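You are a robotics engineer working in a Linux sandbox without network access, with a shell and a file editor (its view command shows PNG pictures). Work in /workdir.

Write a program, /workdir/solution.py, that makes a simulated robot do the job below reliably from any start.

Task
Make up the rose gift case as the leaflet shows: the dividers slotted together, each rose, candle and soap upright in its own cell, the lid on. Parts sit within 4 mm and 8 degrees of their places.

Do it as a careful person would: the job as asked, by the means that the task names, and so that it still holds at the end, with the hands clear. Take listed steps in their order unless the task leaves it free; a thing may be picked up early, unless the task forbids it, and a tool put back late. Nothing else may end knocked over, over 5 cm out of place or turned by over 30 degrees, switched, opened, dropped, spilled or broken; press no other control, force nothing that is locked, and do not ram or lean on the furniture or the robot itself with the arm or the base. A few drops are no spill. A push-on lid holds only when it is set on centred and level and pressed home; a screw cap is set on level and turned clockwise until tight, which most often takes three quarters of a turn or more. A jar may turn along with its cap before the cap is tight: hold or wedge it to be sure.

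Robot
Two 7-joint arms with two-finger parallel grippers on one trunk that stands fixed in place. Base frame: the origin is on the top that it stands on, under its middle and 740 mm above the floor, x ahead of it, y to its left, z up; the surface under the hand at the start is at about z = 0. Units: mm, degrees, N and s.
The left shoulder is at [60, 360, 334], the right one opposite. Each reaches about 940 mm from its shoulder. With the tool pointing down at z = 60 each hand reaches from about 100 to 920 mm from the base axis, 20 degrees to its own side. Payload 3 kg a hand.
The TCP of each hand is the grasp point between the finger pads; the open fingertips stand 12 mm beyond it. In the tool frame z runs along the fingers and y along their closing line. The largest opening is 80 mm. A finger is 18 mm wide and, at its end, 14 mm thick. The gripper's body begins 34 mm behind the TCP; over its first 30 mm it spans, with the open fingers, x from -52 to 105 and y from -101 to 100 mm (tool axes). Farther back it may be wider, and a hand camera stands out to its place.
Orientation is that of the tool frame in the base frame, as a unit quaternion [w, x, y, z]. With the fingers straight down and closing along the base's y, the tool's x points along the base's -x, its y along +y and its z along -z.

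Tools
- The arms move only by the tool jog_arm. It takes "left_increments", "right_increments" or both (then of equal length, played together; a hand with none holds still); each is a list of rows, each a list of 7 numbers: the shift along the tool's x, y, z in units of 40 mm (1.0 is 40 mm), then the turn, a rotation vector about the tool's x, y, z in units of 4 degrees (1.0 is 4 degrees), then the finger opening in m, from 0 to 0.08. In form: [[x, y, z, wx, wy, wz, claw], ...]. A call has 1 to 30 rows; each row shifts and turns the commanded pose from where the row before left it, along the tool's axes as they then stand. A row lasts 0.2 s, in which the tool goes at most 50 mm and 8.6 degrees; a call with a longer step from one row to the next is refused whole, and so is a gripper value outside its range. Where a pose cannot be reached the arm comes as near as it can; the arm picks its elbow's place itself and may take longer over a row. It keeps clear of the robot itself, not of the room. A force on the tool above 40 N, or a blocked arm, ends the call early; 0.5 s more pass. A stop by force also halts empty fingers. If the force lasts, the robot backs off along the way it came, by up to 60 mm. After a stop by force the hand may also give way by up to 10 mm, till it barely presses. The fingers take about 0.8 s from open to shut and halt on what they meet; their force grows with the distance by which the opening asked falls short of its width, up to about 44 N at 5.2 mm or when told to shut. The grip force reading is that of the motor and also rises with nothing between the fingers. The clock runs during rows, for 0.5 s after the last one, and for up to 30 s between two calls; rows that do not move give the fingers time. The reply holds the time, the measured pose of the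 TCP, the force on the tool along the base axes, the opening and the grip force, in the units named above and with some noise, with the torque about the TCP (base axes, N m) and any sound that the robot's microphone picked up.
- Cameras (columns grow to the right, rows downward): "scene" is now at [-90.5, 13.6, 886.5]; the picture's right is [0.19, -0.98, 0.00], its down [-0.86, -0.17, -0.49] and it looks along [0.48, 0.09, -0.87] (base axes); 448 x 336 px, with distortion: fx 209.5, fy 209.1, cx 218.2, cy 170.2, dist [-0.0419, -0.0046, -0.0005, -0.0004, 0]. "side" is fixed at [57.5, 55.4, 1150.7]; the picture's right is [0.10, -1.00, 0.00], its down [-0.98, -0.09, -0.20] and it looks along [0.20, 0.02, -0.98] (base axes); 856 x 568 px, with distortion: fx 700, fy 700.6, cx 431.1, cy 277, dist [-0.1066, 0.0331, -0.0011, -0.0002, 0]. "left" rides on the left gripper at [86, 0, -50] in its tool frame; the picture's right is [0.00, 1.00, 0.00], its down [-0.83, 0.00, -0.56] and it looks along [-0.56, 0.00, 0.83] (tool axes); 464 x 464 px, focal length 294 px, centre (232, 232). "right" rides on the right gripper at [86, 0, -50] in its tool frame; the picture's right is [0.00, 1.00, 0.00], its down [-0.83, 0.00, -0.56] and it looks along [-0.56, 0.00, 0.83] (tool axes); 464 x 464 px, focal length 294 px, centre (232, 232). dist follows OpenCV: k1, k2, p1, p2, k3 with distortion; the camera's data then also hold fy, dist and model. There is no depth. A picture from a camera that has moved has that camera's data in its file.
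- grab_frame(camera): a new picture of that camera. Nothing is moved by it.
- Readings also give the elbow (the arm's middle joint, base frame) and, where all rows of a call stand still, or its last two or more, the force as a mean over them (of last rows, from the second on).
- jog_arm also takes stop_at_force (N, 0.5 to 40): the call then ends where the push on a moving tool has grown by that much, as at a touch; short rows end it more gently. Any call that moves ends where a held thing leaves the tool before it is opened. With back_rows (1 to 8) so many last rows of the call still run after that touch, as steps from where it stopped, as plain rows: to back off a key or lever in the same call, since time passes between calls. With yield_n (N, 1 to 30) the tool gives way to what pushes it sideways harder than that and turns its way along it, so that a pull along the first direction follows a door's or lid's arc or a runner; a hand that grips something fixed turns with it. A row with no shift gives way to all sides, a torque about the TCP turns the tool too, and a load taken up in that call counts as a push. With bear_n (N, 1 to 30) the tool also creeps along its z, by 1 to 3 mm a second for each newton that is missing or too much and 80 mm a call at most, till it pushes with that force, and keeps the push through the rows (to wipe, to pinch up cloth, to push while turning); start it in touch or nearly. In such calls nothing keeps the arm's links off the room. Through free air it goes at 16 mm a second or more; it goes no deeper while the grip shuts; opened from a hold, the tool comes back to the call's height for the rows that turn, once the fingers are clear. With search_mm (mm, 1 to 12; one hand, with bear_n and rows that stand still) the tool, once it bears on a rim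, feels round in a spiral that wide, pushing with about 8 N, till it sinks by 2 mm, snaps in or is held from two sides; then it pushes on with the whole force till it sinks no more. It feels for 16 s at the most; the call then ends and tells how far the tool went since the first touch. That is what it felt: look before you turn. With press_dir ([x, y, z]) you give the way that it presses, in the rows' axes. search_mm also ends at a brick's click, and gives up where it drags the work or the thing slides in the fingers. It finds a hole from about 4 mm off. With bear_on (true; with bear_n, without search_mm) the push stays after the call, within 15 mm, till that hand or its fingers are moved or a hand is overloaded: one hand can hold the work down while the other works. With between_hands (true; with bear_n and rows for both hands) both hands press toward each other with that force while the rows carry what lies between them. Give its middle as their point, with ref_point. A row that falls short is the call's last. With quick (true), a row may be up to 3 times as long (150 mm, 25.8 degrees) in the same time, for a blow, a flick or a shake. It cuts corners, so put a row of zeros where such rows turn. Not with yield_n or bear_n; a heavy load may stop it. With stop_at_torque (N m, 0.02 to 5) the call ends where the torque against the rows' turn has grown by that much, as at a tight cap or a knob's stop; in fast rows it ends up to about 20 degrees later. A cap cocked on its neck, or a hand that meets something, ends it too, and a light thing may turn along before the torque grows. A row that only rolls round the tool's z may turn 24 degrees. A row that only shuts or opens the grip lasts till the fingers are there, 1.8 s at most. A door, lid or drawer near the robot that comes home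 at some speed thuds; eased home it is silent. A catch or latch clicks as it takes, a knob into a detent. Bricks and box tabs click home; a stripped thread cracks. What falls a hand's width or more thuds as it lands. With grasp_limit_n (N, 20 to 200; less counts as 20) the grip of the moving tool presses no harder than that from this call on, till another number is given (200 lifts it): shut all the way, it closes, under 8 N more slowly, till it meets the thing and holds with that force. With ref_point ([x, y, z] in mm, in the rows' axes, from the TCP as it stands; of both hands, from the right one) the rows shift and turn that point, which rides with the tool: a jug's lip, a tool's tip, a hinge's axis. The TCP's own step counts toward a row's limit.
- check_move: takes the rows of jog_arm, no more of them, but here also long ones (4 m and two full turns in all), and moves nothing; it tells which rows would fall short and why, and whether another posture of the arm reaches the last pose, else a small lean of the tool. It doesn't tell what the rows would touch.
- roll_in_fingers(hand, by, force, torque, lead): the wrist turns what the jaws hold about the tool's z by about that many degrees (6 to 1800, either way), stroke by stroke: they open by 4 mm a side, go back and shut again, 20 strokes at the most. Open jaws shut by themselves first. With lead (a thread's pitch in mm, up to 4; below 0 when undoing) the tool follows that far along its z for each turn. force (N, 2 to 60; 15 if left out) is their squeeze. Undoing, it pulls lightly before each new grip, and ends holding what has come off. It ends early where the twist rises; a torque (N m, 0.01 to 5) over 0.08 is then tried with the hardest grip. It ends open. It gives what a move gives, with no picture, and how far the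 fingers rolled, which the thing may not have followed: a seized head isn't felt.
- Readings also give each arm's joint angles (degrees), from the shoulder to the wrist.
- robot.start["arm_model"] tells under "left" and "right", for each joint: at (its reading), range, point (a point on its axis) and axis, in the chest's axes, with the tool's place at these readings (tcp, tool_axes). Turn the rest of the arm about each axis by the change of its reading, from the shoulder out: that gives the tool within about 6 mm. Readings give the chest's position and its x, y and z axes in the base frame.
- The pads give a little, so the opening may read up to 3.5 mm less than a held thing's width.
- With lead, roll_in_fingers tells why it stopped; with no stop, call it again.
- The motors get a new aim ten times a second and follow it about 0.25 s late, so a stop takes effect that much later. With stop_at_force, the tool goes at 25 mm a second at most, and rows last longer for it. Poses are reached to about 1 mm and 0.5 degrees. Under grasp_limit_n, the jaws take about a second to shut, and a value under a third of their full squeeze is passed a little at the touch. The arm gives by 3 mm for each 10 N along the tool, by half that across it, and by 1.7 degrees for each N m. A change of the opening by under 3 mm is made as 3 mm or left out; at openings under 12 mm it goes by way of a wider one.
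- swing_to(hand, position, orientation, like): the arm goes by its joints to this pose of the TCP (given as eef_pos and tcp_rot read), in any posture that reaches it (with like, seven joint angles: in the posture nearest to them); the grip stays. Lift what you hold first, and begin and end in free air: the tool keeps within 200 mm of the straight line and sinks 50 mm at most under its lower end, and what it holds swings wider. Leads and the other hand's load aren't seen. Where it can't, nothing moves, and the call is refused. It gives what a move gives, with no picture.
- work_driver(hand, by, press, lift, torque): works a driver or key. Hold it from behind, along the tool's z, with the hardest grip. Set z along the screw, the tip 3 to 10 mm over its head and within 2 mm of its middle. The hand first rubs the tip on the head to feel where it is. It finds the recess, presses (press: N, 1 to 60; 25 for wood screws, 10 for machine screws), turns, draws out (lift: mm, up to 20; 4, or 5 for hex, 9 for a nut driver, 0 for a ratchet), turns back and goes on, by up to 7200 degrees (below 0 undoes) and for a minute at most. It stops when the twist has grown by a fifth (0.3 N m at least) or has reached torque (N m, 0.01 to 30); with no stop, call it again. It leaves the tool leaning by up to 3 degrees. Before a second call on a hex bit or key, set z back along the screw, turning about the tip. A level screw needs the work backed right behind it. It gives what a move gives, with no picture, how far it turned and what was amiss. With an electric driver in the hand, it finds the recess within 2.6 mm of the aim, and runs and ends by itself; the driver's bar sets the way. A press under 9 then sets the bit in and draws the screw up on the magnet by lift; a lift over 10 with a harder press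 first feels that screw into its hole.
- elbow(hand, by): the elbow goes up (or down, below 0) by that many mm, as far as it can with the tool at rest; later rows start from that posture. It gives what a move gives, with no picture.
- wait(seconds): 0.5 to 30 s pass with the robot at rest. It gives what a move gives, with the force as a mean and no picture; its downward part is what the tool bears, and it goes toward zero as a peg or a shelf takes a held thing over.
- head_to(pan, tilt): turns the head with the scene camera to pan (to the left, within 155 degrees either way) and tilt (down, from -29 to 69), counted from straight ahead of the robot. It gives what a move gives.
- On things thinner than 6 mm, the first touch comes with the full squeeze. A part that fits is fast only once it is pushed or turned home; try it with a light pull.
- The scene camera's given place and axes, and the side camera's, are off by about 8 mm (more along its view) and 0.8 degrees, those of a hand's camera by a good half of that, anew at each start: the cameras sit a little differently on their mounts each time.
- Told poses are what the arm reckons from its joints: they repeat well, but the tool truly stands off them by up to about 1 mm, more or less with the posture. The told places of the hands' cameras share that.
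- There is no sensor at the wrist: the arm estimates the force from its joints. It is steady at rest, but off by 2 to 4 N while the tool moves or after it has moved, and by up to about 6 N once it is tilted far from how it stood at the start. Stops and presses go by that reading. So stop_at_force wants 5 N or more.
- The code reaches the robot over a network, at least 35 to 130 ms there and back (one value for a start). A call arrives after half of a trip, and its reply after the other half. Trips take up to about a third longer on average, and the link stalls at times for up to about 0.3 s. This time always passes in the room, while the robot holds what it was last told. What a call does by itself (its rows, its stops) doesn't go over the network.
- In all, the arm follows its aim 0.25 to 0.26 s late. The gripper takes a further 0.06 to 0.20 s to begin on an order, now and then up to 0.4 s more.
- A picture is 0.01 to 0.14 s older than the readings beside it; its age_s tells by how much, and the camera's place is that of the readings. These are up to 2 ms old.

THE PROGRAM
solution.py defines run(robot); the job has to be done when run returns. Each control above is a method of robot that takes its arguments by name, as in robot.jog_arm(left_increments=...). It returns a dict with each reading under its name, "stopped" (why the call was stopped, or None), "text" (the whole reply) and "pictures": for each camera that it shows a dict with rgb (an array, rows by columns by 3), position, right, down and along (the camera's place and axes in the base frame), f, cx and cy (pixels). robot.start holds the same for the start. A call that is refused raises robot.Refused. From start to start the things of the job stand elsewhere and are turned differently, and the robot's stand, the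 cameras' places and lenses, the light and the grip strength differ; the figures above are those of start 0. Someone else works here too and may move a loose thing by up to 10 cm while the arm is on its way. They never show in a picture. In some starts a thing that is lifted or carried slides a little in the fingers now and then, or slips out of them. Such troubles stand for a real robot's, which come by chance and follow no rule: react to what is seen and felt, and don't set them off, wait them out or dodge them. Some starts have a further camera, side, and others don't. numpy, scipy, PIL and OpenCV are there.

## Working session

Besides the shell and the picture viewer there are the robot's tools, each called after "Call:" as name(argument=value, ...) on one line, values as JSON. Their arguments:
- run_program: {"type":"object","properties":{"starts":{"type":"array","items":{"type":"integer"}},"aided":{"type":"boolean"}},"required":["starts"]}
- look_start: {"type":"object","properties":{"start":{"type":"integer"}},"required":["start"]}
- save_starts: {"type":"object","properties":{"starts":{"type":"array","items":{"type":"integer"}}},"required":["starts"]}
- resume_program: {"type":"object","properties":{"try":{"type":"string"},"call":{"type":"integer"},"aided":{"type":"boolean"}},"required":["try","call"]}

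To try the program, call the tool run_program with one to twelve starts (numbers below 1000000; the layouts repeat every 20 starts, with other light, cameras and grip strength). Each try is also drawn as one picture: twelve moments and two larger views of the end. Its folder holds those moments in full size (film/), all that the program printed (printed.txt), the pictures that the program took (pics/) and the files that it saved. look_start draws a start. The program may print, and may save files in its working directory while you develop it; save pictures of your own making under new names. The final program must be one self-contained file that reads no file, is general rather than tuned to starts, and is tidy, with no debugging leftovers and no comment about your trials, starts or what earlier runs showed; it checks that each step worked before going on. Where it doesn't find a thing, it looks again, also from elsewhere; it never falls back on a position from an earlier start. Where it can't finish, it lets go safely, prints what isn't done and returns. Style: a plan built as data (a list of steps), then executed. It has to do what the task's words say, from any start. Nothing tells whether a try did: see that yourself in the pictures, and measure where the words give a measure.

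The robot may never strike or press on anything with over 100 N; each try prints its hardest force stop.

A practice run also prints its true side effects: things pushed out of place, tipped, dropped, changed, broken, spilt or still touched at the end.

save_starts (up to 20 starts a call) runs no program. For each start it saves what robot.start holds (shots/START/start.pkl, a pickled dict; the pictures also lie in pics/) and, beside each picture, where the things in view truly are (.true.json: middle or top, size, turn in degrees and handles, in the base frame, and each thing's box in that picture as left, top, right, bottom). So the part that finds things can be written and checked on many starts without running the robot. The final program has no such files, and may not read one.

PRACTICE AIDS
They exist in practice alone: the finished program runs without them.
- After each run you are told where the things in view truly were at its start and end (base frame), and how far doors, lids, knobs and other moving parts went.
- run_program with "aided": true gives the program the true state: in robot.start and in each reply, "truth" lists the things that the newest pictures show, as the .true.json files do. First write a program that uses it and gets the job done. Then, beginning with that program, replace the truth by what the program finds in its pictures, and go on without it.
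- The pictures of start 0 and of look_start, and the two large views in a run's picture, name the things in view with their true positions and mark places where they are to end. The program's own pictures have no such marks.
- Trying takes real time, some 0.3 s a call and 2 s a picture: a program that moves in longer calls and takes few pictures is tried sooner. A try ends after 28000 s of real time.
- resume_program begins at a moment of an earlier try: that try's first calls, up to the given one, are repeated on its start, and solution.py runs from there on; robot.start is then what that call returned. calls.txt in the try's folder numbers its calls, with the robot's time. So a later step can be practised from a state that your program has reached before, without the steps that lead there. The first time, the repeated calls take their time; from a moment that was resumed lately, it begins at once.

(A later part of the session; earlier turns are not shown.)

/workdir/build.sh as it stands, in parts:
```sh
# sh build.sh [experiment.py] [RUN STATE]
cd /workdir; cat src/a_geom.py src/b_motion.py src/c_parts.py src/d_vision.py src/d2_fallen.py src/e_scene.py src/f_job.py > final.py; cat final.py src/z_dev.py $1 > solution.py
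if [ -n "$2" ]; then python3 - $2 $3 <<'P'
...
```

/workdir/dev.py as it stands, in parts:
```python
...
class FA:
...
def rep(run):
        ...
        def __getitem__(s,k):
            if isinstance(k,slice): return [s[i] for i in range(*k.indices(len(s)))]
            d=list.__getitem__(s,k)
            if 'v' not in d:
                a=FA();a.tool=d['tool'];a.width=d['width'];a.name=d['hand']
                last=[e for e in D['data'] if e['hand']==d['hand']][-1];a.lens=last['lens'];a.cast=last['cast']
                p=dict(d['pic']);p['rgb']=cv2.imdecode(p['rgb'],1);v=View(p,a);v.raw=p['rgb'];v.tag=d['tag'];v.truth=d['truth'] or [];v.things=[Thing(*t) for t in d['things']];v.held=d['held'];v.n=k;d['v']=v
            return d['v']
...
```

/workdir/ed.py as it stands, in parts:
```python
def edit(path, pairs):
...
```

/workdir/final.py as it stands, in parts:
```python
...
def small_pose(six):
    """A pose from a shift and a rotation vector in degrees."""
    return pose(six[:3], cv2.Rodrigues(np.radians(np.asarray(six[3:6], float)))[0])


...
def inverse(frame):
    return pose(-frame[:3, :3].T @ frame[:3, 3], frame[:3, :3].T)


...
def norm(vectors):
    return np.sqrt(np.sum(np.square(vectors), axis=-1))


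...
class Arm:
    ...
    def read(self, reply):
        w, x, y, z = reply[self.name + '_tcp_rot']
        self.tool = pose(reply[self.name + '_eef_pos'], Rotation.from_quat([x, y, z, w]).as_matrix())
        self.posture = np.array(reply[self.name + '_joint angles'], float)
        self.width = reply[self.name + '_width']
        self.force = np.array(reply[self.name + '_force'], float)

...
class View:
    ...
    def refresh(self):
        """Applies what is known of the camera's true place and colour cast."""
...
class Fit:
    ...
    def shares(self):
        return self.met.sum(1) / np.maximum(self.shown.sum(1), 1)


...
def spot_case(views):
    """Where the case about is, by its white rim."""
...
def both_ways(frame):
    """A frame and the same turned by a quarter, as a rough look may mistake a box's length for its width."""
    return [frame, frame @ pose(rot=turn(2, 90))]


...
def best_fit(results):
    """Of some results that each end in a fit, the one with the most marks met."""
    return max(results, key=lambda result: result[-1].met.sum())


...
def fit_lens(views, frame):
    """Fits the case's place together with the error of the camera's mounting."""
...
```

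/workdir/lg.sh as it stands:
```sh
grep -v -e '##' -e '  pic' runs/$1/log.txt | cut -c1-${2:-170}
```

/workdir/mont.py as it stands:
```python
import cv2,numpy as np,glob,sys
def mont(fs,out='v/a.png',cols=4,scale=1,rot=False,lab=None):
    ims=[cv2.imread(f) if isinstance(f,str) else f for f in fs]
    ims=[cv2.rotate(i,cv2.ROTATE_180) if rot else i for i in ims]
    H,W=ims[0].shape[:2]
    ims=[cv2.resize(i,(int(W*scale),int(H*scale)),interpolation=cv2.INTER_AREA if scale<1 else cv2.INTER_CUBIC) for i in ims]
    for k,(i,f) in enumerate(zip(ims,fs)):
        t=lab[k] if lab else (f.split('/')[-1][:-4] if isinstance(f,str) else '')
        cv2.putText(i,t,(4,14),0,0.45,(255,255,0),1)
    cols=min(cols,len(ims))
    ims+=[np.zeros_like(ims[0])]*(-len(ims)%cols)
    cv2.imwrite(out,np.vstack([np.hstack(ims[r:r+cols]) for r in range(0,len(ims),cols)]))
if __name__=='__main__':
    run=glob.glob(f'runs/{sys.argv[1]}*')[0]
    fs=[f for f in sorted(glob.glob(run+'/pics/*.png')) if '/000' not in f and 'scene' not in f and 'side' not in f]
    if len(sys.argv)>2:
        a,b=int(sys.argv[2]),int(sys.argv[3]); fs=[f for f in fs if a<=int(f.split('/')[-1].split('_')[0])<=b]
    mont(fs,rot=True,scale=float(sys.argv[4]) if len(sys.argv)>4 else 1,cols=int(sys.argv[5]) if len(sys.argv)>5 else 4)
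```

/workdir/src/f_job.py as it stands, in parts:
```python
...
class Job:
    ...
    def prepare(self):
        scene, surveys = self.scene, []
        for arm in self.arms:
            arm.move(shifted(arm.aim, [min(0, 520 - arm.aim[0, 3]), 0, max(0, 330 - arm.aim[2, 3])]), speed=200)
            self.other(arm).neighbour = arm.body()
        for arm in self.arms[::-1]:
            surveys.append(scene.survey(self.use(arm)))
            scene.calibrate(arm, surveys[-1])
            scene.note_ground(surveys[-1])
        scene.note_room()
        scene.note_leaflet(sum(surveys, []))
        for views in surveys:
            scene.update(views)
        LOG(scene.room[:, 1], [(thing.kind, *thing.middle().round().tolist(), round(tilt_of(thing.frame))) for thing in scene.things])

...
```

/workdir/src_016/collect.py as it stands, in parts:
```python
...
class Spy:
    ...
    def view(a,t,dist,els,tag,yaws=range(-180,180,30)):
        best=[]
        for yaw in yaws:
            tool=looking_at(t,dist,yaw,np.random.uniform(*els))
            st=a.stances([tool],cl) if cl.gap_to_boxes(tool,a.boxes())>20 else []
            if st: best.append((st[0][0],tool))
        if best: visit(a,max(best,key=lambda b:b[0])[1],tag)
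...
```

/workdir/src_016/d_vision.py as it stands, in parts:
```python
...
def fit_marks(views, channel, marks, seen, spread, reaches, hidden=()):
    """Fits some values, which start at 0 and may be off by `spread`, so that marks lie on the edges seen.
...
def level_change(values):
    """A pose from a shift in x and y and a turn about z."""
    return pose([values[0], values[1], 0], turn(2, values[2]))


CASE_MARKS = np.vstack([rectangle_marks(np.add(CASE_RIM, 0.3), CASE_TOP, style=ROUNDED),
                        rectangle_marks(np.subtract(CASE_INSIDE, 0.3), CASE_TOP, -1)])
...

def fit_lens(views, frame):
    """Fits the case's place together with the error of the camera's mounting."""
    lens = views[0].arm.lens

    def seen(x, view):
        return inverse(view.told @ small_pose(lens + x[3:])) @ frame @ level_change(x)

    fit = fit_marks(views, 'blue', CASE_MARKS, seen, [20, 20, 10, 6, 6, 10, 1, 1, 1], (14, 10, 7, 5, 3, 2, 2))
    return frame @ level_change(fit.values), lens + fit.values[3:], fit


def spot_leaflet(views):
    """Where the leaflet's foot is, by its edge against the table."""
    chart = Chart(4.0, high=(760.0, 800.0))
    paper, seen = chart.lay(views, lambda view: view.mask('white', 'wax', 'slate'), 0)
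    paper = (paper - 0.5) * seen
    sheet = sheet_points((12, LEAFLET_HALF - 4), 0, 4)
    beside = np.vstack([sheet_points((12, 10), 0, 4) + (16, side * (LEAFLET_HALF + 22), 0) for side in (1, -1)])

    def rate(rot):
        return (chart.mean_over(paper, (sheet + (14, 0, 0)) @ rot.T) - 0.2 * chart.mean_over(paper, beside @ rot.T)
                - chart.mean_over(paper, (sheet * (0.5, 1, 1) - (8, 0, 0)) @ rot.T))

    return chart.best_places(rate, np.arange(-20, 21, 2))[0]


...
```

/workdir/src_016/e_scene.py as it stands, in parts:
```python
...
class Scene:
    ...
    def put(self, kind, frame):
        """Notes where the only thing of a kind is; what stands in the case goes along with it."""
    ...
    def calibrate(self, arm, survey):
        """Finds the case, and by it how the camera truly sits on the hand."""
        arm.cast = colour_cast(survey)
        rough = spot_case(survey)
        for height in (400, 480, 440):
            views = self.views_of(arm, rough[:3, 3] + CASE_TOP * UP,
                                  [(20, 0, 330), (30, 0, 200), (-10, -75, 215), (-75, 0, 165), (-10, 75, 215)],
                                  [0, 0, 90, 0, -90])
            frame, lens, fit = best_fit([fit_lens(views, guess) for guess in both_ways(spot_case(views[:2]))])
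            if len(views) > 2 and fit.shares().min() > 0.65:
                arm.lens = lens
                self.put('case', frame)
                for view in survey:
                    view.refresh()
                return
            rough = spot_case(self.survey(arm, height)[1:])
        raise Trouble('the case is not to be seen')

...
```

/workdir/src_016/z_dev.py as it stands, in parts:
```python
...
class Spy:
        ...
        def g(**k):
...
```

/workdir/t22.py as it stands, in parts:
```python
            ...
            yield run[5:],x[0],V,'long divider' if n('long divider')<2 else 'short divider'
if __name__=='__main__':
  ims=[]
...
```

View /workdir/v/a.png

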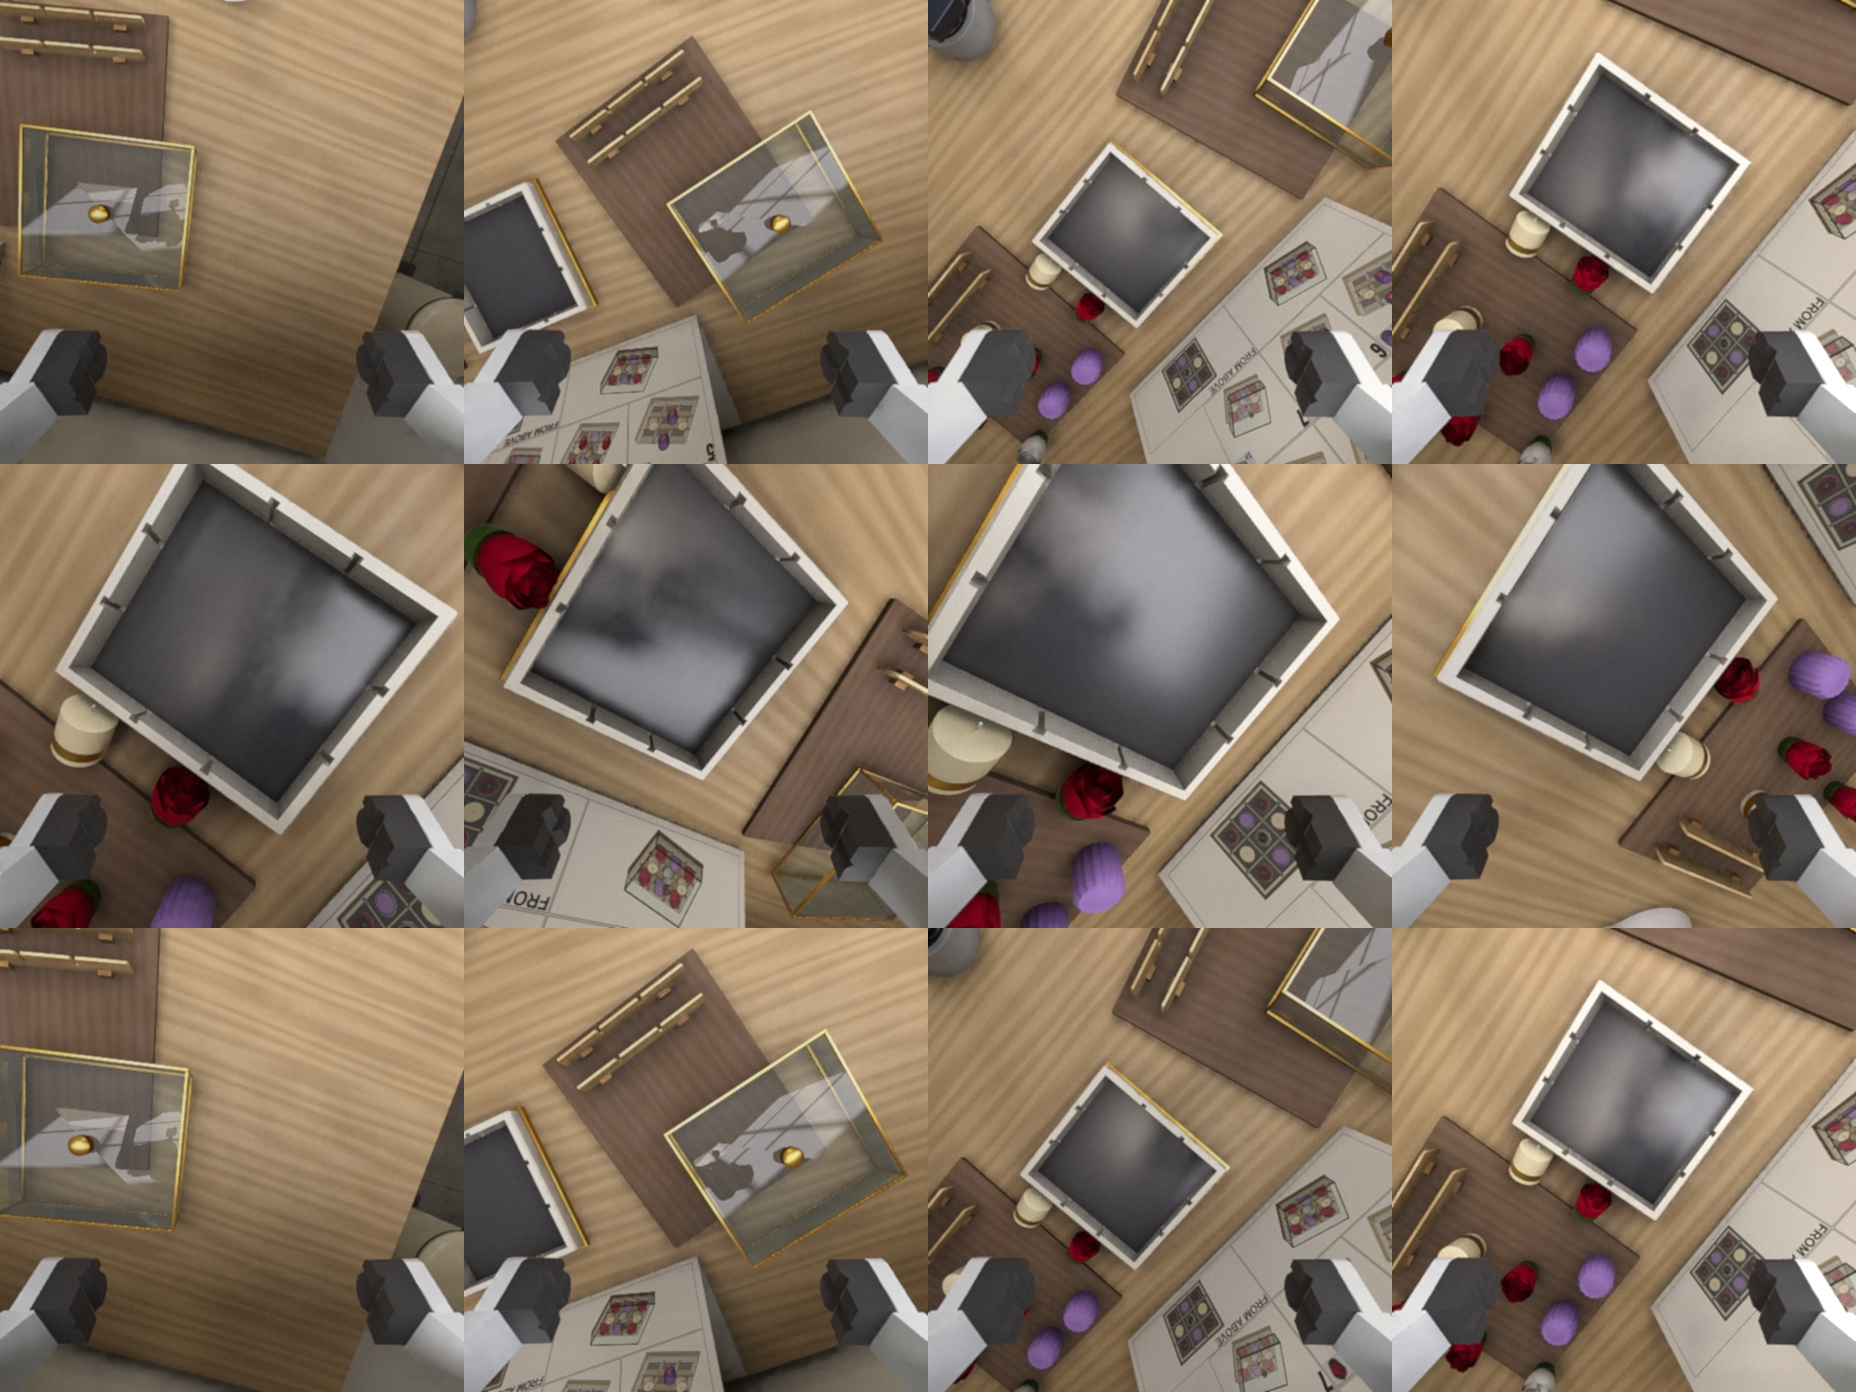

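```bash
cd /workdir && cat > t26.py <<'E'
exec(open('dev.py').read())
def calgroups(run):
    A=rep(run);ks=[k for k in range(len(A)) if list.__getitem__(A,k)['tag'].endswith('calibrate')];g=[]
    for k in ks:
        if g and g[-1][-1]==k-1: g[-1].append(k)
        else: g.append([k])
    for x in g:
        V=[A[k] for k in x];true=V[0].arm.lens.copy()
        for v in V: v.arm.lens=np.zeros(6);v.refresh()
        yield x[0],V,true
if __name__=='__main__':
  for run in sys.argv[1:]:
    for k,V,true in calgroups(run):
        frame,lens,fit=best_fit([fit_lens(V,g) for g in both_ways(spot_case(V[:2]))])
        print(run,k,V[0].arm.name[0],frame[:2,3].round(1),lens,fit.shares(),fit.shown.sum(1))
E
python3 t26.py 017_start8 017_start10 017_start11 017_start12 016_start3 016_start7
```

```text
017_start8 3 l [374.6 -65.1] [-4.22  4.26 -0.72  0.02  0.77 -0.35] [0.81 0.6  0.7  0.54 0.55] [280 328 284 260 269]
017_start8 11 l [374.6 -65.1] [-4.27  4.19 -0.77 -0.03  0.69  0.11] [0.83 0.59 0.69 0.55 0.52] [284 327 284 260 267]
017_start8 19 l [374.5 -65.1] [-4.15  4.15 -0.89 -0.    0.76 -0.26] [0.82 0.62 0.69 0.53 0.53] [286 329 284 260 268]
017_start8 30 l [374.5 -65. ] [-4.07  4.35 -0.7   0.04  0.77 -0.42] [0.81 0.6  0.7  0.53 0.54] [289 331 284 260 269]
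017_start8 38 l [374.6 -65. ] [-3.79  4.63 -0.85  0.1   0.67 -0.33] [0.76 0.62 0.69 0.55 0.54] [262 326 282 260 269]
017_start8 46 l [374.5 -65.1] [-4.35  4.51 -0.71  0.04  0.78 -0.23] [0.82 0.57 0.7  0.55 0.53] [290 329 284 260 269]
017_start8 57 l [374.7 -65.2] [-3.68  4.88 -0.91  0.11  0.64 -0.23] [0.73 0.6  0.7  0.54 0.53] [262 329 283 260 268]
017_start8 65 l [369.8 -69.7] [-0.93  0.88  9.59 -0.34 -0.05  0.37] [0.96 0.97 0.96 0.96 0.97] [294 320 271 252 269]
017_start8 73 r [370.3 -69.7] [ 2.96  3.6  -5.53 -0.04 -0.28  0.06] [0.95 0.98 0.97 0.96 0.97] [256 329 290 262 281]
017_start10 3 l [316.2  53.1] [ 1.07  1.4  -1.2   0.09  0.15  0.6 ] [0.97 0.97 0.96 0.96 0.99] [290 323 285 255 292]
017_start10 11 r [316.3  53.6] [-1.53 -2.35 -6.86  0.03 -0.29 -0.11] [0.96 0.98 0.96 0.97 0.97] [290 325 290 255 294]
017_start11 3 l [348.4  10.7] [-3.34  4.17  8.2  -0.14  0.19  1.01] [0.97 0.94 0.96 0.97 0.96] [290 327 255 241 281]
017_start11 11 r [347.   10.4] [ 4.83  1.74 -2.62 -0.15  0.26 -0.25] [0.96 0.98 0.96 0.97 0.97] [274 332 248 266 277]
017_start12 3 l [355.7 -47.7] [-3.47  0.08 -0.68  0.33 -0.16 -0.33] [0.96 0.98 0.96 0.96 0.97] [272 330 274 256 287]
017_start12 11 r [355.  -48.7] [-0.1   1.71  8.17 -0.27  0.32  0.13] [0.96 0.97 0.97 0.98 0.98] [291 317 289 248 276]
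016_start3 3 l [309.3 -57.7] [ 3.92 -1.04 -2.49 -0.1   0.1   0.18] [0.96 0.98 0.96 0.96 0.97] [275 332 248 229 269]
016_start3 11 r [308.5 -58.1] [-6.79  1.36 -3.62 -0.09 -0.15 -0.1 ] [0.97 0.98 0.95 0.96 0.98] [282 331 246 270 289]
016_start7 3 l [388.6  -6.9] [ 0.17 -1.88 -2.6  -0.14 -0.33  0.07] [0.96 0.98 0.97 0.97 0.99] [246 334 278 259 283]
016_start7 11 r [390.2  -7. ] [ 1.16 -2.48 -4.22  0.26 -0.35  0.95] [0.96 0.98 0.96 0.98 0.96] [248 336 289 258 284]
```

```bash
cd /workdir && cat > e.py <<'E'
exec(open('ed.py').read())
edit('src/d_vision.py',[
(('def fit_lens(','def spot_leaflet'),'''def fit_lens(views, frame, depth):
    """Fits the case's place together with the error of the camera's mounting, from a guess of that along its view."""
    lens = np.array([0, 0, depth, 0, 0, 0])

    def seen(x, view):
        return inverse(view.told @ small_pose(lens + x[3:])) @ frame @ level_change(x)

    fit = fit_marks(views, 'blue', CASE_MARKS, seen, [20, 20, 10, 6, 6, 10, 1, 1, 1], (14, 10, 7, 5, 3, 2, 2))
    return frame @ level_change(fit.values), lens + fit.values[3:], fit


''')])
edit('src/e_scene.py',[
("""            frame, lens, fit = best_fit([fit_lens(views, guess) for guess in both_ways(spot_case(views[:2]))])
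            if len(views) > 2 and fit.shares().min() > 0.65:
""","""            frame, lens, fit = best_fit([fit_lens(views, guess, depth)
                                         for guess in both_ways(spot_case(views[:2])) for depth in (-12, -4, 4, 12)])
            if len(views) > 2 and fit.shares().min() > 0.75:
""")])
E
python3 e.py; cat > t27.py <<'E'
exec(open('t26.py').read().split("if __name__")[0])
rng=np.random.default_rng(int(sys.argv[1]))
for run in sys.argv[2:]:
    for k,V,true in calgroups(run):
        if run=='017_start8' and k not in (3,30,73): continue
        told=[v.told.copy() for v in V];out=[]
        for n in range(5):
            e=rng.normal(0,1,6)*[4.5,4.5,9,.5,.5,.5]
            for v,t in zip(V,told):
                v.told=t if n==0 else t@small_pose(true)@inverse(small_pose(e));v.refresh()
            t0=time.time();R=[fit_lens(V,g,d) for g in both_ways(spot_case(V[:2])) for d in (-12,-4,4,12)]
            frame,lens,fit=best_fit(R)
            out.append(f"{(true if n==0 else e)[:3].round()} {fit.shares().min():.2f} {sum(r[2].shares().min()>.8 for r in R)}")
        print(run,k,' | '.join(out),round(time.time()-t0,1),flush=True)
E
(python3 t27.py 0 017_start8 017_start10 016_start3 > v/o0.txt &  python3 t27.py 1 017_start11 017_start12 016_start7 > v/o1.txt; wait); cat v/o0.txt v/o1.txt
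```

```text
017_start8 3 [-1.  1. 10.] 0.96 2 | [ 6.  4. -6.] 0.96 4 | [-10.  -1. -11.] 0.96 1 | [ 2.  5. -1.] 0.96 4 | [ 4.  0. -7.] 0.96 4 4.0
017_start8 30 [-1.  1. 10.] 0.96 2 | [-3. -1.  7.] 0.96 4 | [6. 4. 2.] 0.96 4 | [8. 6. 3.] 0.96 3 | [-6.  2.  4.] 0.96 4 2.6
017_start8 73 [ 3.  4. -6.] 0.95 4 | [7. 6. 6.] 0.95 4 | [ 5. -3. 16.] 0.47 0 | [0. 9. 2.] 0.95 4 | [-6.  3.  5.] 0.95 4 2.6
017_start10 3 [ 1.  1. -1.] 0.96 4 | [  1.  -3. -12.] 0.96 3 | [-1. -5.  8.] 0.96 4 | [-10.   2.  -5.] 0.96 4 | [ 3. -3. 13.] 0.41 0 3.4
017_start10 11 [-2. -2. -7.] 0.96 4 | [-6.  1. -5.] 0.96 3 | [ 2.  6. -0.] 0.96 4 | [-11.   6.   3.] 0.96 4 | [  1.  -2. -17.] 0.96 2 4.2
016_start3 3 [ 4. -1. -2.] 0.96 4 | [  1.  -0. -11.] 0.96 4 | [-2. -1. 16.] 0.96 4 | [ 7.  4. 10.] 0.95 4 | [  3.  -1. -13.] 0.96 3 3.6
016_start3 11 [-7.  1. -4.] 0.95 4 | [-2.  6.  3.] 0.95 4 | [ 5. -0. -3.] 0.95 4 | [-2.  3. -6.] 0.95 4 | [ 4. -2.  1.] 0.95 4 3.5
017_start11 3 [-3.  4.  8.] 0.94 4 | [-2.  3.  3.] 0.94 4 | [-3. -1. -4.] 0.94 4 | [-4. -1.  0.] 0.95 4 | [-12.  -9.  -2.] 0.43 0 3.2
017_start11 11 [ 5.  2. -3.] 0.96 4 | [-2. -7.  2.] 0.96 4 | [-0. -4. -1.] 0.96 4 | [3. 4. 3.] 0.96 4 | [ 4. -5.  8.] 0.96 4 3.3
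017_start12 3 [-3.  0. -1.] 0.96 4 | [  1.   3. -15.] 0.96 3 | [-4.  3.  2.] 0.96 4 | [-0. -2.  7.] 0.96 4 | [ 4.  3. -6.] 0.96 4 2.5
017_start12 11 [-0.  2.  8.] 0.96 4 | [ -1.   0. -13.] 0.96 3 | [-1.  3. 11.] 0.96 4 | [ 8. -1. -6.] 0.96 4 | [ 0.  0. -6.] 0.96 4 3.5
016_start7 3 [ 0. -2. -3.] 0.96 4 | [-6.  3. -8.] 0.96 4 | [-2.  1. -2.] 0.96 4 | [  0.  -5. -10.] 0.96 4 | [ 2. -2. -2.] 0.96 4 2.9
016_start7 11 [ 1. -2. -4.] 0.96 4 | [ -5.   1. -19.] 0.35 0 | [-3.  1.  6.] 0.96 4 | [-3. -1. -1.] 0.96 4 | [-8.  4. -5.] 0.96 4 4.0
```

```bash
cd /workdir && cat > e.py <<'E'
exec(open('ed.py').read())
edit('src/d_vision.py',[
(('def fit_lens(','def spot_leaflet'),'''def fit_lens(views, guess):
    """The case's frame and the error of the camera's mounting, fitted together from a guess of that error; or None."""
    def seen(x, view):
        return inverse(view.told @ small_pose(guess + x[3:])) @ frame @ level_change(x)

    for each in views:
        each.camera = each.told @ small_pose(guess)
    for frame in both_ways(spot_case(views[:2])):
        fit = fit_marks(views, 'blue', CASE_MARKS, seen, [20, 20, 10, 6, 6, 10, 1, 1, 1], (14, 10, 7, 5, 3, 2, 2))
        if fit.shares().min() > 0.8:
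            return frame @ level_change(fit.values), guess + fit.values[3:]
    return None


''')])
edit('src/e_scene.py',[
(("""            frame, lens, fit = best_fit([fit_lens(""","""                for view in survey:"""),"""            guesses = arm.random.normal(0, [4, 4, 9, 0.3, 0.3, 0.3], (20 * (len(views) > 2), 6))
            for frame, arm.lens in filter(None, (fit_lens(views, guess) for guess in guesses)):
                self.put('case', frame)
""")])
E
python3 e.py; cat > t27.py <<'E'
exec(open('t26.py').read().split("if __name__")[0])
rng=np.random.default_rng(int(sys.argv[1]));r2=np.random.default_rng(0)
for run in sys.argv[2:]:
    for k,V,true in calgroups(run):
        if run=='017_start8' and k not in (3,30,73): continue
        told=[v.told.copy() for v in V];out=[]
        for n in range(8):
            e=rng.normal(0,1,6)*[4.5,4.5,9,.5,.5,.5] if n else true
            for v,t in zip(V,told):
                v.told=t@small_pose(true)@inverse(small_pose(e));v.refresh()
            t0=time.time()
            for i,g in enumerate(r2.normal(0, [4, 4, 9, 0.3, 0.3, 0.3], (20,6))):
                r=fit_lens(V,g)
                if r: break
            out.append(f"{i}:"+(f'{norm((r[1]-e)[:3]):.1f}' if r else f'FAIL {e}'))
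        print(run,k,' | '.join(out),round(time.time()-t0,1),flush=True)
E
(python3 t27.py 0 017_start8 017_start10 016_start3 > v/o0.txt &  python3 t27.py 1 017_start11 017_start12 016_start7 > v/o1.txt; wait); cat v/o0.txt v/o1.txt
```

```text
017_start8 3 0:0.5 | 0:0.5 | 0:0.5 | 0:0.5 | 0:0.5 | 1:0.5 | 0:0.5 | 0:0.5 1.3
017_start8 30 1:0.7 | 1:0.7 | 1:0.7 | 0:0.7 | 0:0.7 | 1:0.7 | 0:0.7 | 0:0.7 1.3
017_start8 73 0:0.0 | 0:0.0 | 0:0.0 | 0:0.0 | 0:0.0 | 0:0.0 | 0:0.0 | 0:0.0 1.4
017_start10 3 0:0.0 | 0:0.0 | 0:0.0 | 0:0.0 | 3:0.0 | 0:0.0 | 0:0.0 | 0:0.0 1.5
017_start10 11 0:0.0 | 1:0.0 | 1:0.0 | 0:0.0 | 0:0.0 | 0:0.0 | 0:0.0 | 1:0.0 2.5
016_start3 3 0:0.0 | 0:0.0 | 0:0.0 | 0:0.0 | 0:0.1 | 10:0.0 | 0:0.0 | 4:0.0 6.0
016_start3 11 0:0.0 | 2:0.0 | 0:0.0 | 0:0.0 | 0:0.0 | 0:0.0 | 0:0.0 | 1:0.0 2.3
017_start11 3 0:0.0 | 0:0.0 | 0:0.0 | 0:0.1 | 0:0.1 | 0:0.1 | 16:0.0 | 0:0.1 1.4
017_start11 11 1:0.0 | 0:0.0 | 0:0.0 | 0:0.0 | 0:0.0 | 0:0.0 | 0:0.0 | 0:0.0 1.4
017_start12 3 1:0.0 | 0:0.0 | 0:0.0 | 0:0.0 | 1:0.0 | 0:0.0 | 0:0.0 | 17:0.0 26.7
017_start12 11 1:0.0 | 0:0.0 | 0:0.0 | 0:0.0 | 0:0.0 | 0:0.0 | 0:0.0 | 0:0.0 1.4
016_start7 3 0:0.0 | 0:0.0 | 0:0.0 | 0:0.0 | 0:0.0 | 0:0.0 | 2:0.0 | 0:0.0 1.1
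016_start7 11 0:0.0 | 0:0.0 | 0:0.0 | 0:0.0 | 0:0.0 | 1:0.0 | 0:0.0 | 0:0.0 1.2
```

```bash
cd /workdir && sh lg.sh 017_start8 200 | grep -v -e '^case' -e state | tail -n +151; grep -n -B3 -A3 'divider \[0. 0. 0.\]' runs/017_start8/log.txt | cut -c1-150
```

```text
round (array([-0.2,  0.2,  0.4]), np.float64(0.8117092463222306), np.float32(0.94007427))
gripped 39.3
lowered [1.8 0.9 0.6] [-0.9  0.5  0.1]
in cell white rose [ 1.6 -1.2] 0.38 0.99
offset 2.0
===== red rose at (1, 1)
lid [ 369.1 -241.7    9.8] 2.09 15 420
found [('red rose', 292.0, -449.0, 28.0, 0), ('red rose', 381.0, -434.0, 28.0, 0), ('red rose', 387.0, -312.0, 28.0, 0)]
choose 216 [('r', 52), ('r', 52), ('r', 49), ('l', 99), ('l', 99), ('l', 99)]
hold left red rose [ 386.7 -311.8   28. ] [ 0.  0. 39.] 180.0 120.0 [64.2 51.  -0.1 74.2  0.1 54.7  4. ]
round (array([-0.8, -1.5, -0.5]), np.float64(0.9985173388483419), np.float32(0.9419087))
gripped 39.9
lowered [2.8 0.6 1.4] [-0.3 -0.5  0.6]
in cell red rose [ 0.4 -0.4] 0.69 0.91
offset 0.57
===== red rose at (1, -1)
found [('red rose', 292.0, -449.0, 28.0, 0), ('red rose', 382.0, -434.0, 28.0, 0)]
choose 144 [('r', 35), ('r', 35), ('r', 56)]
hold right red rose [ 381.7 -433.9   28. ] [ 0.  0. 39.] 180.0 150.0 [ 96.5  22.7 -95.6 164.6  53.9  28.4 -19.9]
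round (array([ 0.1,  0.2, -2.3]), np.float64(0.7381520855626613), np.float32(0.93756616))
gripped 39.3
lowered [0.6 0.1 1.8] [-0.1  0.2  0.3]
in cell red rose [-1.6  2.8] 0.68 0.91
offset 3.22
TROUBLE the red rose is off its place
===== red rose at (1, -1)
choose 12 [('r', 15), ('r', 13), ('r', 13), ('l', 65), ('l', 62), ('l', 67)]
hold left red rose [309.3 -19.2  25.5] [ 0.  0. 39.] 180.0 -106.37 [ 52.8  10.1   3.6 146.4  -1.6  23.5 -47.2]
TROUBLE the fingers met something on their way to the red rose
===== red rose at (1, -1)
in the case red rose 0.83 [308.3 -18.1  26.1] 8.66
===== red rose at (1, -1)
choose 10 [('r', 76), ('r', 76), ('r', 74), ('l', 71), ('l', 72), ('l', 75)]
hold right red rose [308.3 -18.1  26.1] [-2.7  0.3 38.2] 171.34 45.38 [  54.1    6.4   -0.   152.1    0.    21.5 -171. ]
gripped 39.9
put down at [337.6 125.4  45.9] 171.43
left 3.5
===== red rose at (1, -1)
lid [443.3 309.    5.6] 1.79 321 428
found [('lid', 443.0, 309.0, 6.0, 2), ('red rose', 343.0, 125.0, 28.0, 0)]
choose 72 [('r', 110), ('r', 107), ('r', 105), ('l', 88), ('l', 90), ('l', 89)]
hold right red rose [343.5 125.2  28. ] [ 0.  0. 39.] 180.0 180.0 [ 60.8  22.7  -1.1 124.9   0.8  32.4  59.2]
round (array([ 0.3,  0.2, -0.2]), np.float64(0.8655740670249124), np.float32(0.9157001))
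gripped 39.9
lowered [0.7 0.4 1.4] [ 0.   0.1 -0.4]
in cell red rose [0.  1.2] 0.69 0.92
offset 1.2
===== red rose at (-1, 1)
found [('red rose', 292.0, -449.0, 28.0, 0)]
choose 72 [('r', 33), ('r', 33), ('r', 33)]
hold right red rose [ 291.9 -448.9   28. ] [ 0.  0. 39.] 180.0 -75.0 [  35.9   11.6  -65.1  153.8 -152.8  -23.6   21. ]
round (array([-0.1,  0.4, -1.4]), np.float64(1.11420980041167), np.float32(0.9193379))
gripped 39.3
lowered [0.  0.8 3.5] [-0.2 -0.6 -0.2]
in cell red rose [0.4 2. ] 0.63 0.91
offset 2.04
===== red rose at (-1, -1)
found [('red rose', 400.0, -190.0, 21.0, 64)]
closely [ 399.8 -189.5   20.6] 63.97 [-0.   0.9  0.4]
choose 37 [('r', 94), ('r', 54), ('r', 85), ('l', 81), ('l', 60), ('l', 59)]
hold right red rose [ 399.8 -189.5   20.6] [ 0.  0. 28.] 120.0 92.02 [105.4  21.4 -66.4 154.8  42.4  24.8  88.1]
round (array([-0.1,  0.2,  0. ]), np.float64(0.5593409412328256), np.float32(0.9342687))
gripped 39.5
put down at [ 415.  -400.    36.3] 119.76
left -1.2
===== red rose at (-1, -1)
found [('red rose', 415.0, -401.0, 28.0, 0)]
choose 72 [('r', 87), ('r', 51), ('r', 75)]
hold right red rose [ 415.4 -401.1   28. ] [ 0.  0. 39.] 180.0 45.0 [ 93.2  36.1 -86.1 158.1  65.8  40.1  83.5]
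round (array([-0.1, -0.3, -0.6]), np.float64(0.9383512125777917), np.float32(0.9394503))
gripped 39.7
lowered [0.  1.2 1.7] [-0.1 -0.4  0.7]
in cell red rose [2.  2.4] 0.66 0.9
offset 3.12
TROUBLE the red rose is off its place
===== red rose at (-1, -1)
choose 10 [('r', 79), ('r', 74), ('r', 74), ('l', 61), ('l', 61), ('l', 59)]
hold right red rose [427.5 -15.6  25.5] [ 0.  0. 39.] 180.0 -31.31 [ 74.1  18.5 -28.9 136.2  18.6  28.7  59.9]
gripped 39.3
put down at [364.8 124.8  46.4] 179.77
left 1.0
===== red rose at (-1, -1)
lid [443.  308.1   6.4] 2.07 334 455
found [('lid', 443.0, 308.0, 6.0, 2), ('red rose', 365.0, 124.0, 28.0, 0)]
choose 72 [('r', 116), ('r', 114), ('r', 111), ('l', 95), ('l', 95), ('l', 93)]
hold right red rose [364.5 124.2  28. ] [ 0.  0. 39.] 180.0 -120.0 [ 56.   23.9   1.8 122.7  -1.3  33.4  -1.3]
round (array([ 0.2,  0.1, -0.6]), np.float64(0.7430924731433528), np.float32(0.9232848))
gripped 39.5
lowered [ 0.5 -0.8  1.9] [ 0.4 -0.5  0.1]
in cell red rose [-0.8  2.4] 0.69 0.91
offset 2.53
TROUBLE the red rose is off its place
===== red rose at (-1, -1)
choose 14 [('r', 71), ('r', 69), ('r', 65), ('l', 72), ('l', 72), ('l', 74)]
hold left red rose [430.4 -15.5  25.5] [ 0.  0. 39.] 180.0 -136.33 [ 15.9  21.5  27.9 131.4 -19.6  30.9 -75.8]
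gripped 39.5
put down at [ 414.8 -224.8   46.8] 180.0
left 0.6
===== red rose at (-1, -1)
found [('red rose', 415.0, -224.0, 28.0, 0)]
choose 72 [('r', 100), ('r', 99), ('r', 99), ('l', 84), ('l', 85), ('l', 85)]
hold right red rose [ 415.5 -224.5   28. ] [ 0.  0. 39.] 180.0 -60.0 [ 15.2   0.8   5.6 159.8  -0.2  19.4 -99. ]
round (array([-0.2,  0.5, -0.5]), np.float64(0.9797549053444357), np.float32(0.9186785))
gripped 39.9
lowered [0.8 1.7 1.3] [0.7 0.4 0.2]
in cell red rose [-0.4  2. ] 0.69 0.89
offset 2.04
===== lid
in cell candle [ 1.6 -0.4] 0.93 1.0
offset 1.65
in cell candle [-0.4 -0.4] 0.93 1.0
offset 0.57
in cell soap [0.8 0.8] 0.69 1.0
offset 1.13
in cell soap [0.  0.8] 0.72 1.0
offset 0.8
in cell white rose [ 2.  -1.2] 0.38 1.0
offset 2.33
in cell red rose [ 0.4 -0.4] 0.58 0.82
offset 0.57
in cell red rose [0.  1.2] 0.68 0.92
offset 1.2
in cell red rose [0.4 2. ] 0.63 0.89
offset 2.04
in cell red rose [-0.4  2. ] 0.7 0.9
offset 2.04
lid [443.7 308.1   6.1] 2.49 624 736
found [('lid', 444.0, 308.0, 6.0, 2)]
choose 8 [('r', 102), ('r', 101), ('r', 100), ('l', 117), ('l', 114), ('l', 111)]
hold left lid [443.7 308.1   6.1] [ 0.   0.  71.5] 180.0 90.0 [ 15.3  -3.5  -8.6 157.2   3.2  27.8  14. ]
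lid [-0.  -0.   0.3 -0.2 -0.  -0. ] [0.9 0.8 0.9] [368 368 212]
gripped 21.6
lowered [0.1 1.1 0.2] [ 0.7 -0.   0.4]
lid on [1.  0.8 0.3] [-0.2  0.   0.1] [0.5 0.5]
offset 1.64
cpu 246.77
280-  ## 384 jog_a l 458.4 [ 248.7 -263.9   93.8] [ 66  34   7 113   0  23 -20] 4 F [ 0.8 -0.2 -0.9] w 2.3  
281-  ## 386 jog_a l 462.1 [338.3  -5.6  87.6] [ 31  14  22 150  17   7 -54] 13 F [ 1.2  0.3 -0.2] w 2.3  
282-  pic 93 attempt/set_in/hover_over/measure_hold
283:divider [0. 0. 0.] 0 0 None
284-  ## 389 jog_a l 464.5 [338.3  -5.2 115.8] [ 30   9  23 151  19  12 -54] 3 F [ 1.4  1.  -0.7] w 2.3  
285-  pic 94 attempt/set_in/hover_over/measure_hold
286:divider [0. 0. 0.] 0 20 None
287-  ## 392 jog_a l 466.9 [338.4  -5.2 144.1] [ 29   3  24 151  20  17 -54] 3 F [ 0.4 -0.5 -0.6] w 2.3  
288-  pic 95 attempt/set_in/hover_over/measure_hold
289:divider [0. 0. 0.] 0 4 None
290-  ## 395 jog_a l 469.3 [338.3  -5.1 171.7] [ 29  -2  24 151  21  22 -54] 3 F [1.  0.8 0.3] w 2.3  
291-  pic 96 attempt/set_in/hover_over/measure_hold
292:divider [0. 0. 0.] 0 9 None
293-  ## 398 jog_a l 471.7 [338.7  -4.9 199.7] [ 29  -6  24 150  21  27 -54] 3 F [ 0.8 -0.6 -0.1] w 2.3  
294-  pic 97 attempt/set_in/hover_over/measure_hold
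295-TROUBLE the short divider does not sit well in the fingers
```

```bash
cd /workdir && for s in 10 11 12; do echo START $s; sh lg.sh 017_start$s 170 | grep -v -e '^case' -e state | awk '/=====/{if(t)print b; b="";t=0} {b=b"\n"$0} /TROUBLE/{t=1} END{if(t)print b}'; done; grep -n -A1 -B1 measure_hold runs/017_start12/log.txt | grep -v '##' | head -40
```

```text
START 10

===== candle at (1, 0)
found [('red rose', 312.0, -286.0, 28.0, 0), ('white rose', 309.0, -213.0, 27.0, 15), ('candle', 279.0, -362.0, 24.0, 15)]
closely [ 279.3 -362.1   24.2] 15.08 [-0.  -0.3  1. ]
choose 72 [('r', 23), ('r', 23), ('r', 22), ('l', 83), ('l', 68), ('l', 61)]
hold left candle [ 279.3 -362.1   24.2] [ 0.   0.  40.5] 170.0 45.0 [ 63.3  68.4  21.3  44.  -17.4  78.9 -56.4]
round (array([-0. ,  0.5, -0.3]), np.float64(0.968767294982633), np.float32(0.686886))
gripped 37.4
lowered [1.  0.9 0.9] [-0.4  0.2 -0.3]
in cell candle [1.6 2. ] 0.86 1.0
offset 2.56
TROUBLE the candle is off its place

===== red rose at (1, -1)
found [('red rose', 312.0, -286.0, 28.0, 0), ('red rose', 391.0, -227.0, 28.0, 0), ('red rose', 390.0, -148.0, 28.0, 0)]
choose 216 [('r', 108), ('r', 108), ('r', 108), ('l', 101), ('l', 101), ('l', 101)]
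hold right red rose [ 389.7 -148.3   28. ] [ 0.  0. 39.] 180.0 -135.0 [ 30.4   2.3   2.2 157.7  -0.3  20.  -12.1]
round (array([ 0.3, -0.4, -1.7]), np.float64(1.0944395572548764), np.float32(0.0))
TROUBLE the red rose is not where it was
START 11

===== long divider at (0, -0.5)
found [('long divider', 316.0, 624.0, 13.0, 0)]
choose 89 [('l', 89), ('l', 83), ('l', 82)]
hold left long divider [315.9 623.8  13. ] [18.  -0.  23.7] 168.0 -0.0 [-34.7   5.  -11.4 157.7 -23.2  24.9 -40. ]
divider [-0.   2.1  0.1] 51 52 -0.1
gripped 2.3
divider [ 0.  -0.4  0.6] 19 34 0.1
lowered [-1.1 -2.1 -1.3] [ 0.2 -1.1 12.2]
lowered [ 0.3 -0.5  1.8] [-0.1  1.   9.4]
sunk [ 0.   1.9 12.9] [-0.   8.3 -1.5] [0.9 1. ] [86 86]
offset 26.73
TROUBLE the long divider is off its place

===== short divider at (0.5, 0)
found [('short divider', 213.0, -287.0, 21.0, 0), ('short divider', 253.0, -287.0, 21.0, 0), ('red rose', 326.0, -400.0, 28.0, 0), ('red rose', 378.0, -180.0, 28.0, 0), (
choose 162 [('r', 55), ('r', 49), ('r', 48), ('l', 103), ('l', 97), ('l', 95)]
hold left short divider [ 252.7 -287.5   21. ] [55.  -0.  23.7] 168.0 -0.0 [ 65.6  29.2   5.9 121.4   2.8  18.2 -21.1]
divider [ 0.   0.9 -1.5] 45 45 0.9
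gripped 2.3
divider [0. 0. 0.] 0 0 0.1
lowered [ 1.2 -1.2  1.2] [0.1 0.3 4.4]
sunk [-0.  -1.  12.9] [ 0.  -8.5 -1.2] [1. 1.] [77 77]
offset 25.63
TROUBLE the short divider is off its place

===== short divider at (0.5, 0)
found [('short divider', 214.0, -286.0, 21.0, 0), ('red rose', 324.0, -400.0, 28.0, 0), ('red rose', 388.0, -367.0, 26.0, 12), ('red rose', 412.0, -267.0, 29.0, 16), ('ca
choose 84 [('r', 27), ('r', 24), ('r', 21), ('l', 91), ('l', 90), ('l', 85)]
hold left short divider [ 214.3 -285.5   21. ] [66.  -0.  23.7] 168.0 -0.0 [ 69.6  26.6   5.  126.3   4.4  15.8 -21. ]
divider [-0.   2.9  0.2] 37 37 -1.5
gripped 2.3
divider [0. 0. 0.] 0 0 0.9
lowered [ 1.3 -0.3  0.7] [0.9 0.3 3.3]
sunk [-0.  -0.8 13.3] [ 0.  -8.4 -1. ] [1. 1.] [77 77]
offset 25.81
TROUBLE the short divider is off its place

===== short divider at (0.5, 0)
found [('short divider', 439.0, 576.0, 13.0, 0)]
choose 44 [('l', 119), ('l', 118), ('l', 120)]
hold left short divider [438.6 576.2  13. ] [55.  -0.  23.7] 168.0 -0.0 [ -28.3   21.7    0.2  128.8   -2.8   41.5 -186.3]
divider [-0.   1.2  0.2] 44 44 -2.1
gripped 2.3
divider [0. 0. 0.] 0 0 2.7
lowered [ 1.4 -3.3 -1.4] [-0.9  0.7 28.7]
lowered [ 1.1 -0.7  0.8] [ 1.1  0.3 30.1]
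lowered [ 1.7 -2.  -0.8] [-1.1  0.4 28.9]
TROUBLE the short divider does not go in

===== soap at (0, -1)
found [('red rose', 374.0, -180.0, 26.0, 16), ('red rose', 386.0, -365.0, 28.0, 0), ('red rose', 408.0, -265.0, 28.0, 0), ('soap', 503.0, -283.0, 28.0, 23), ('white rose'
closely [ 502.1 -282.9   27. ] 22.58 [ 0.4 -0.   0.9]
choose 42 [('r', 99), ('r', 98), ('r', 94)]
hold right soap [ 502.1 -282.9   27. ] [ 0.   0.  40.5] 170.0 180.0 [  7.2  14.7   1.3 135.6   5.   41.9   4.6]
round (array([-0.1, -0. , -0. ]), np.float64(0.4484279887373539), np.float32(0.9763491))
gripped 39.5
TROUBLE the right arm stopped in row 4 (right hand): the held thing left the tool; the commanded pose is now the measured one

===== lid
in cell candle [ 0.  -1.2] 0.92 1.0
offset 1.2
in cell candle [0.4 0. ] 0.89 1.0
offset 0.4
in cell soap [ 0.  -0.4] 0.72 1.0
offset 0.4
in cell soap [-0.4  0. ] 0.68 1.0
offset 0.4
in cell white rose [-0.4  0.8] 0.37 0.96
offset 0.89
in cell red rose [-0.8  0.4] 0.69 0.92
offset 0.89
in cell red rose [1.2 1.6] 0.7 0.92
offset 2.0
in cell red rose [ 2.  -1.6] 0.67 0.92
offset 2.56
TROUBLE the red rose is off its place
START 12

===== short divider at (0.5, 0)
found [('short divider', 269.0, -331.0, 21.0, 0), ('short divider', 229.0, -331.0, 21.0, 0), ('red rose', 337.0, -395.0, 28.0, 0), ('red rose', 402.0, -409.0, 28.0, 0), (
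choose 171 [('r', 37), ('r', 53), ('r', 24), ('l', 90), ('l', 94), ('l', 88)]
hold left short divider [ 269.4 -330.5   21. ] [55. -0. 24.] 180.0 -0.0 [ 68.7  38.9   3.4  99.1  -3.1  42.1 -16.2]
divider [ 0.  -0.6  0.2] 58 58 0.1
TROUBLE the fingers met something on their way to the short divider

===== short divider at (-0.5, 0)
found [('short divider', 230.0, -329.0, 21.0, 0), ('red rose', 403.0, -407.0, 28.0, 0), ('red rose', 337.0, -394.0, 28.0, 0), ('white rose', 482.0, -431.0, 28.0, 0), ('ca
choose 84 [('r', -12), ('r', -16), ('l', 57), ('l', 53)]
hold left short divider [ 230.  -329.5   21. ] [66.  -0.  23.7] 168.0 -0.0 [ 67.3  32.2   7.  116.1  -0.7  20.4 -16.4]
divider [ 0. -0.  0.] 52 52 -1.1
gripped 2.4
divider [0. 0. 0.] 0 0 10.3
divider [0. 0. 0.] 0 0 9.5
divider [0. 0. 0.] 0 0 None
divider [0. 0. 0.] 0 0 9.7
TROUBLE the short divider does not sit well in the fingers

===== red rose at (-1, -1)
found [('red rose', 402.0, -409.0, 28.0, 0)]
choose 72 [('r', 72), ('r', 77), ('r', 47)]
hold right red rose [ 402.1 -409.3   28. ] [ 0.  0. 39.] 180.0 90.0 [ 94.8  25.3 -89.9 161.5  56.2  30.9  42.9]
round (array([-0.1,  0.1, -0.3]), np.float64(0.7684384522710532), np.float32(0.9368708))
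gripped 39.1
lowered [-2.1  1.1  1.2] [ 0.3 -0.4  0.1]
in cell red rose [2.  2.8] 0.68 0.91
offset 3.44
TROUBLE the red rose is off its place
61:  pic 19 attempt/set_in/hover_over/measure_hold
62-divider [0. 0. 0.] 0 10 0.3
--
121:  pic 26 attempt/set_in/hover_over/measure_hold
122-divider [ 0.  -0.8  0. ] 7 7 -1.5
--
202:  pic 41 attempt/set_in/hover_over/measure_hold
203-divider [-0.   0.5  0.1] 17 17 -0.7
--
242:  pic 47 attempt/set_in/hover_over/measure_hold
243-divider [0. 0. 0.] 0 0 10.3
245:  pic 48 attempt/set_in/hover_over/measure_hold
246-divider [0. 0. 0.] 0 0 9.5
248:  pic 49 attempt/set_in/hover_over/measure_hold
249-divider [0. 0. 0.] 0 0 None
251:  pic 50 attempt/set_in/hover_over/measure_hold
252-divider [0. 0. 0.] 0 0 9.7
254:  pic 51 attempt/set_in/hover_over/measure_hold
255-TROUBLE the short divider does not sit well in the fingers
--
286:  pic 56 attempt/set_in/hover_over/measure_hold
287-divider [-0.   0.2  0.1] 22 25 -0.5
--
330:  pic 62 attempt/set_in/hover_over/measure_hold
331-case [-0.6 -1.  -0.1 -0.  -0.   0.1] 0.82
--
366:  pic 67 attempt/set_in/hover_over/measure_hold
367-case [-0.4  0.4  0.2  0.  -0.   0. ] 0.8
--
405:  pic 72 attempt/set_in/hover_over/measure_hold
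406-case [ 1.2  0.8 -0.1  0.  -0.  -0. ] 0.78
--
445:  pic 77 attempt/set_in/hover_over/measure_hold
446-case [ 0.2  0.  -0.2  0.  -0.  -0.1] 0.7
--
483:  pic 82 attempt/set_in/hover_over/measure_hold
484-case [ 0.6  0.6 -0.2  0.  -0.1  0.1] 0.81
--
524:  pic 87 attempt/set_in/hover_over/measure_hold
525-case [-0.4 -1.1 -0.1 -0.  -0.   0.2] 0.65
```

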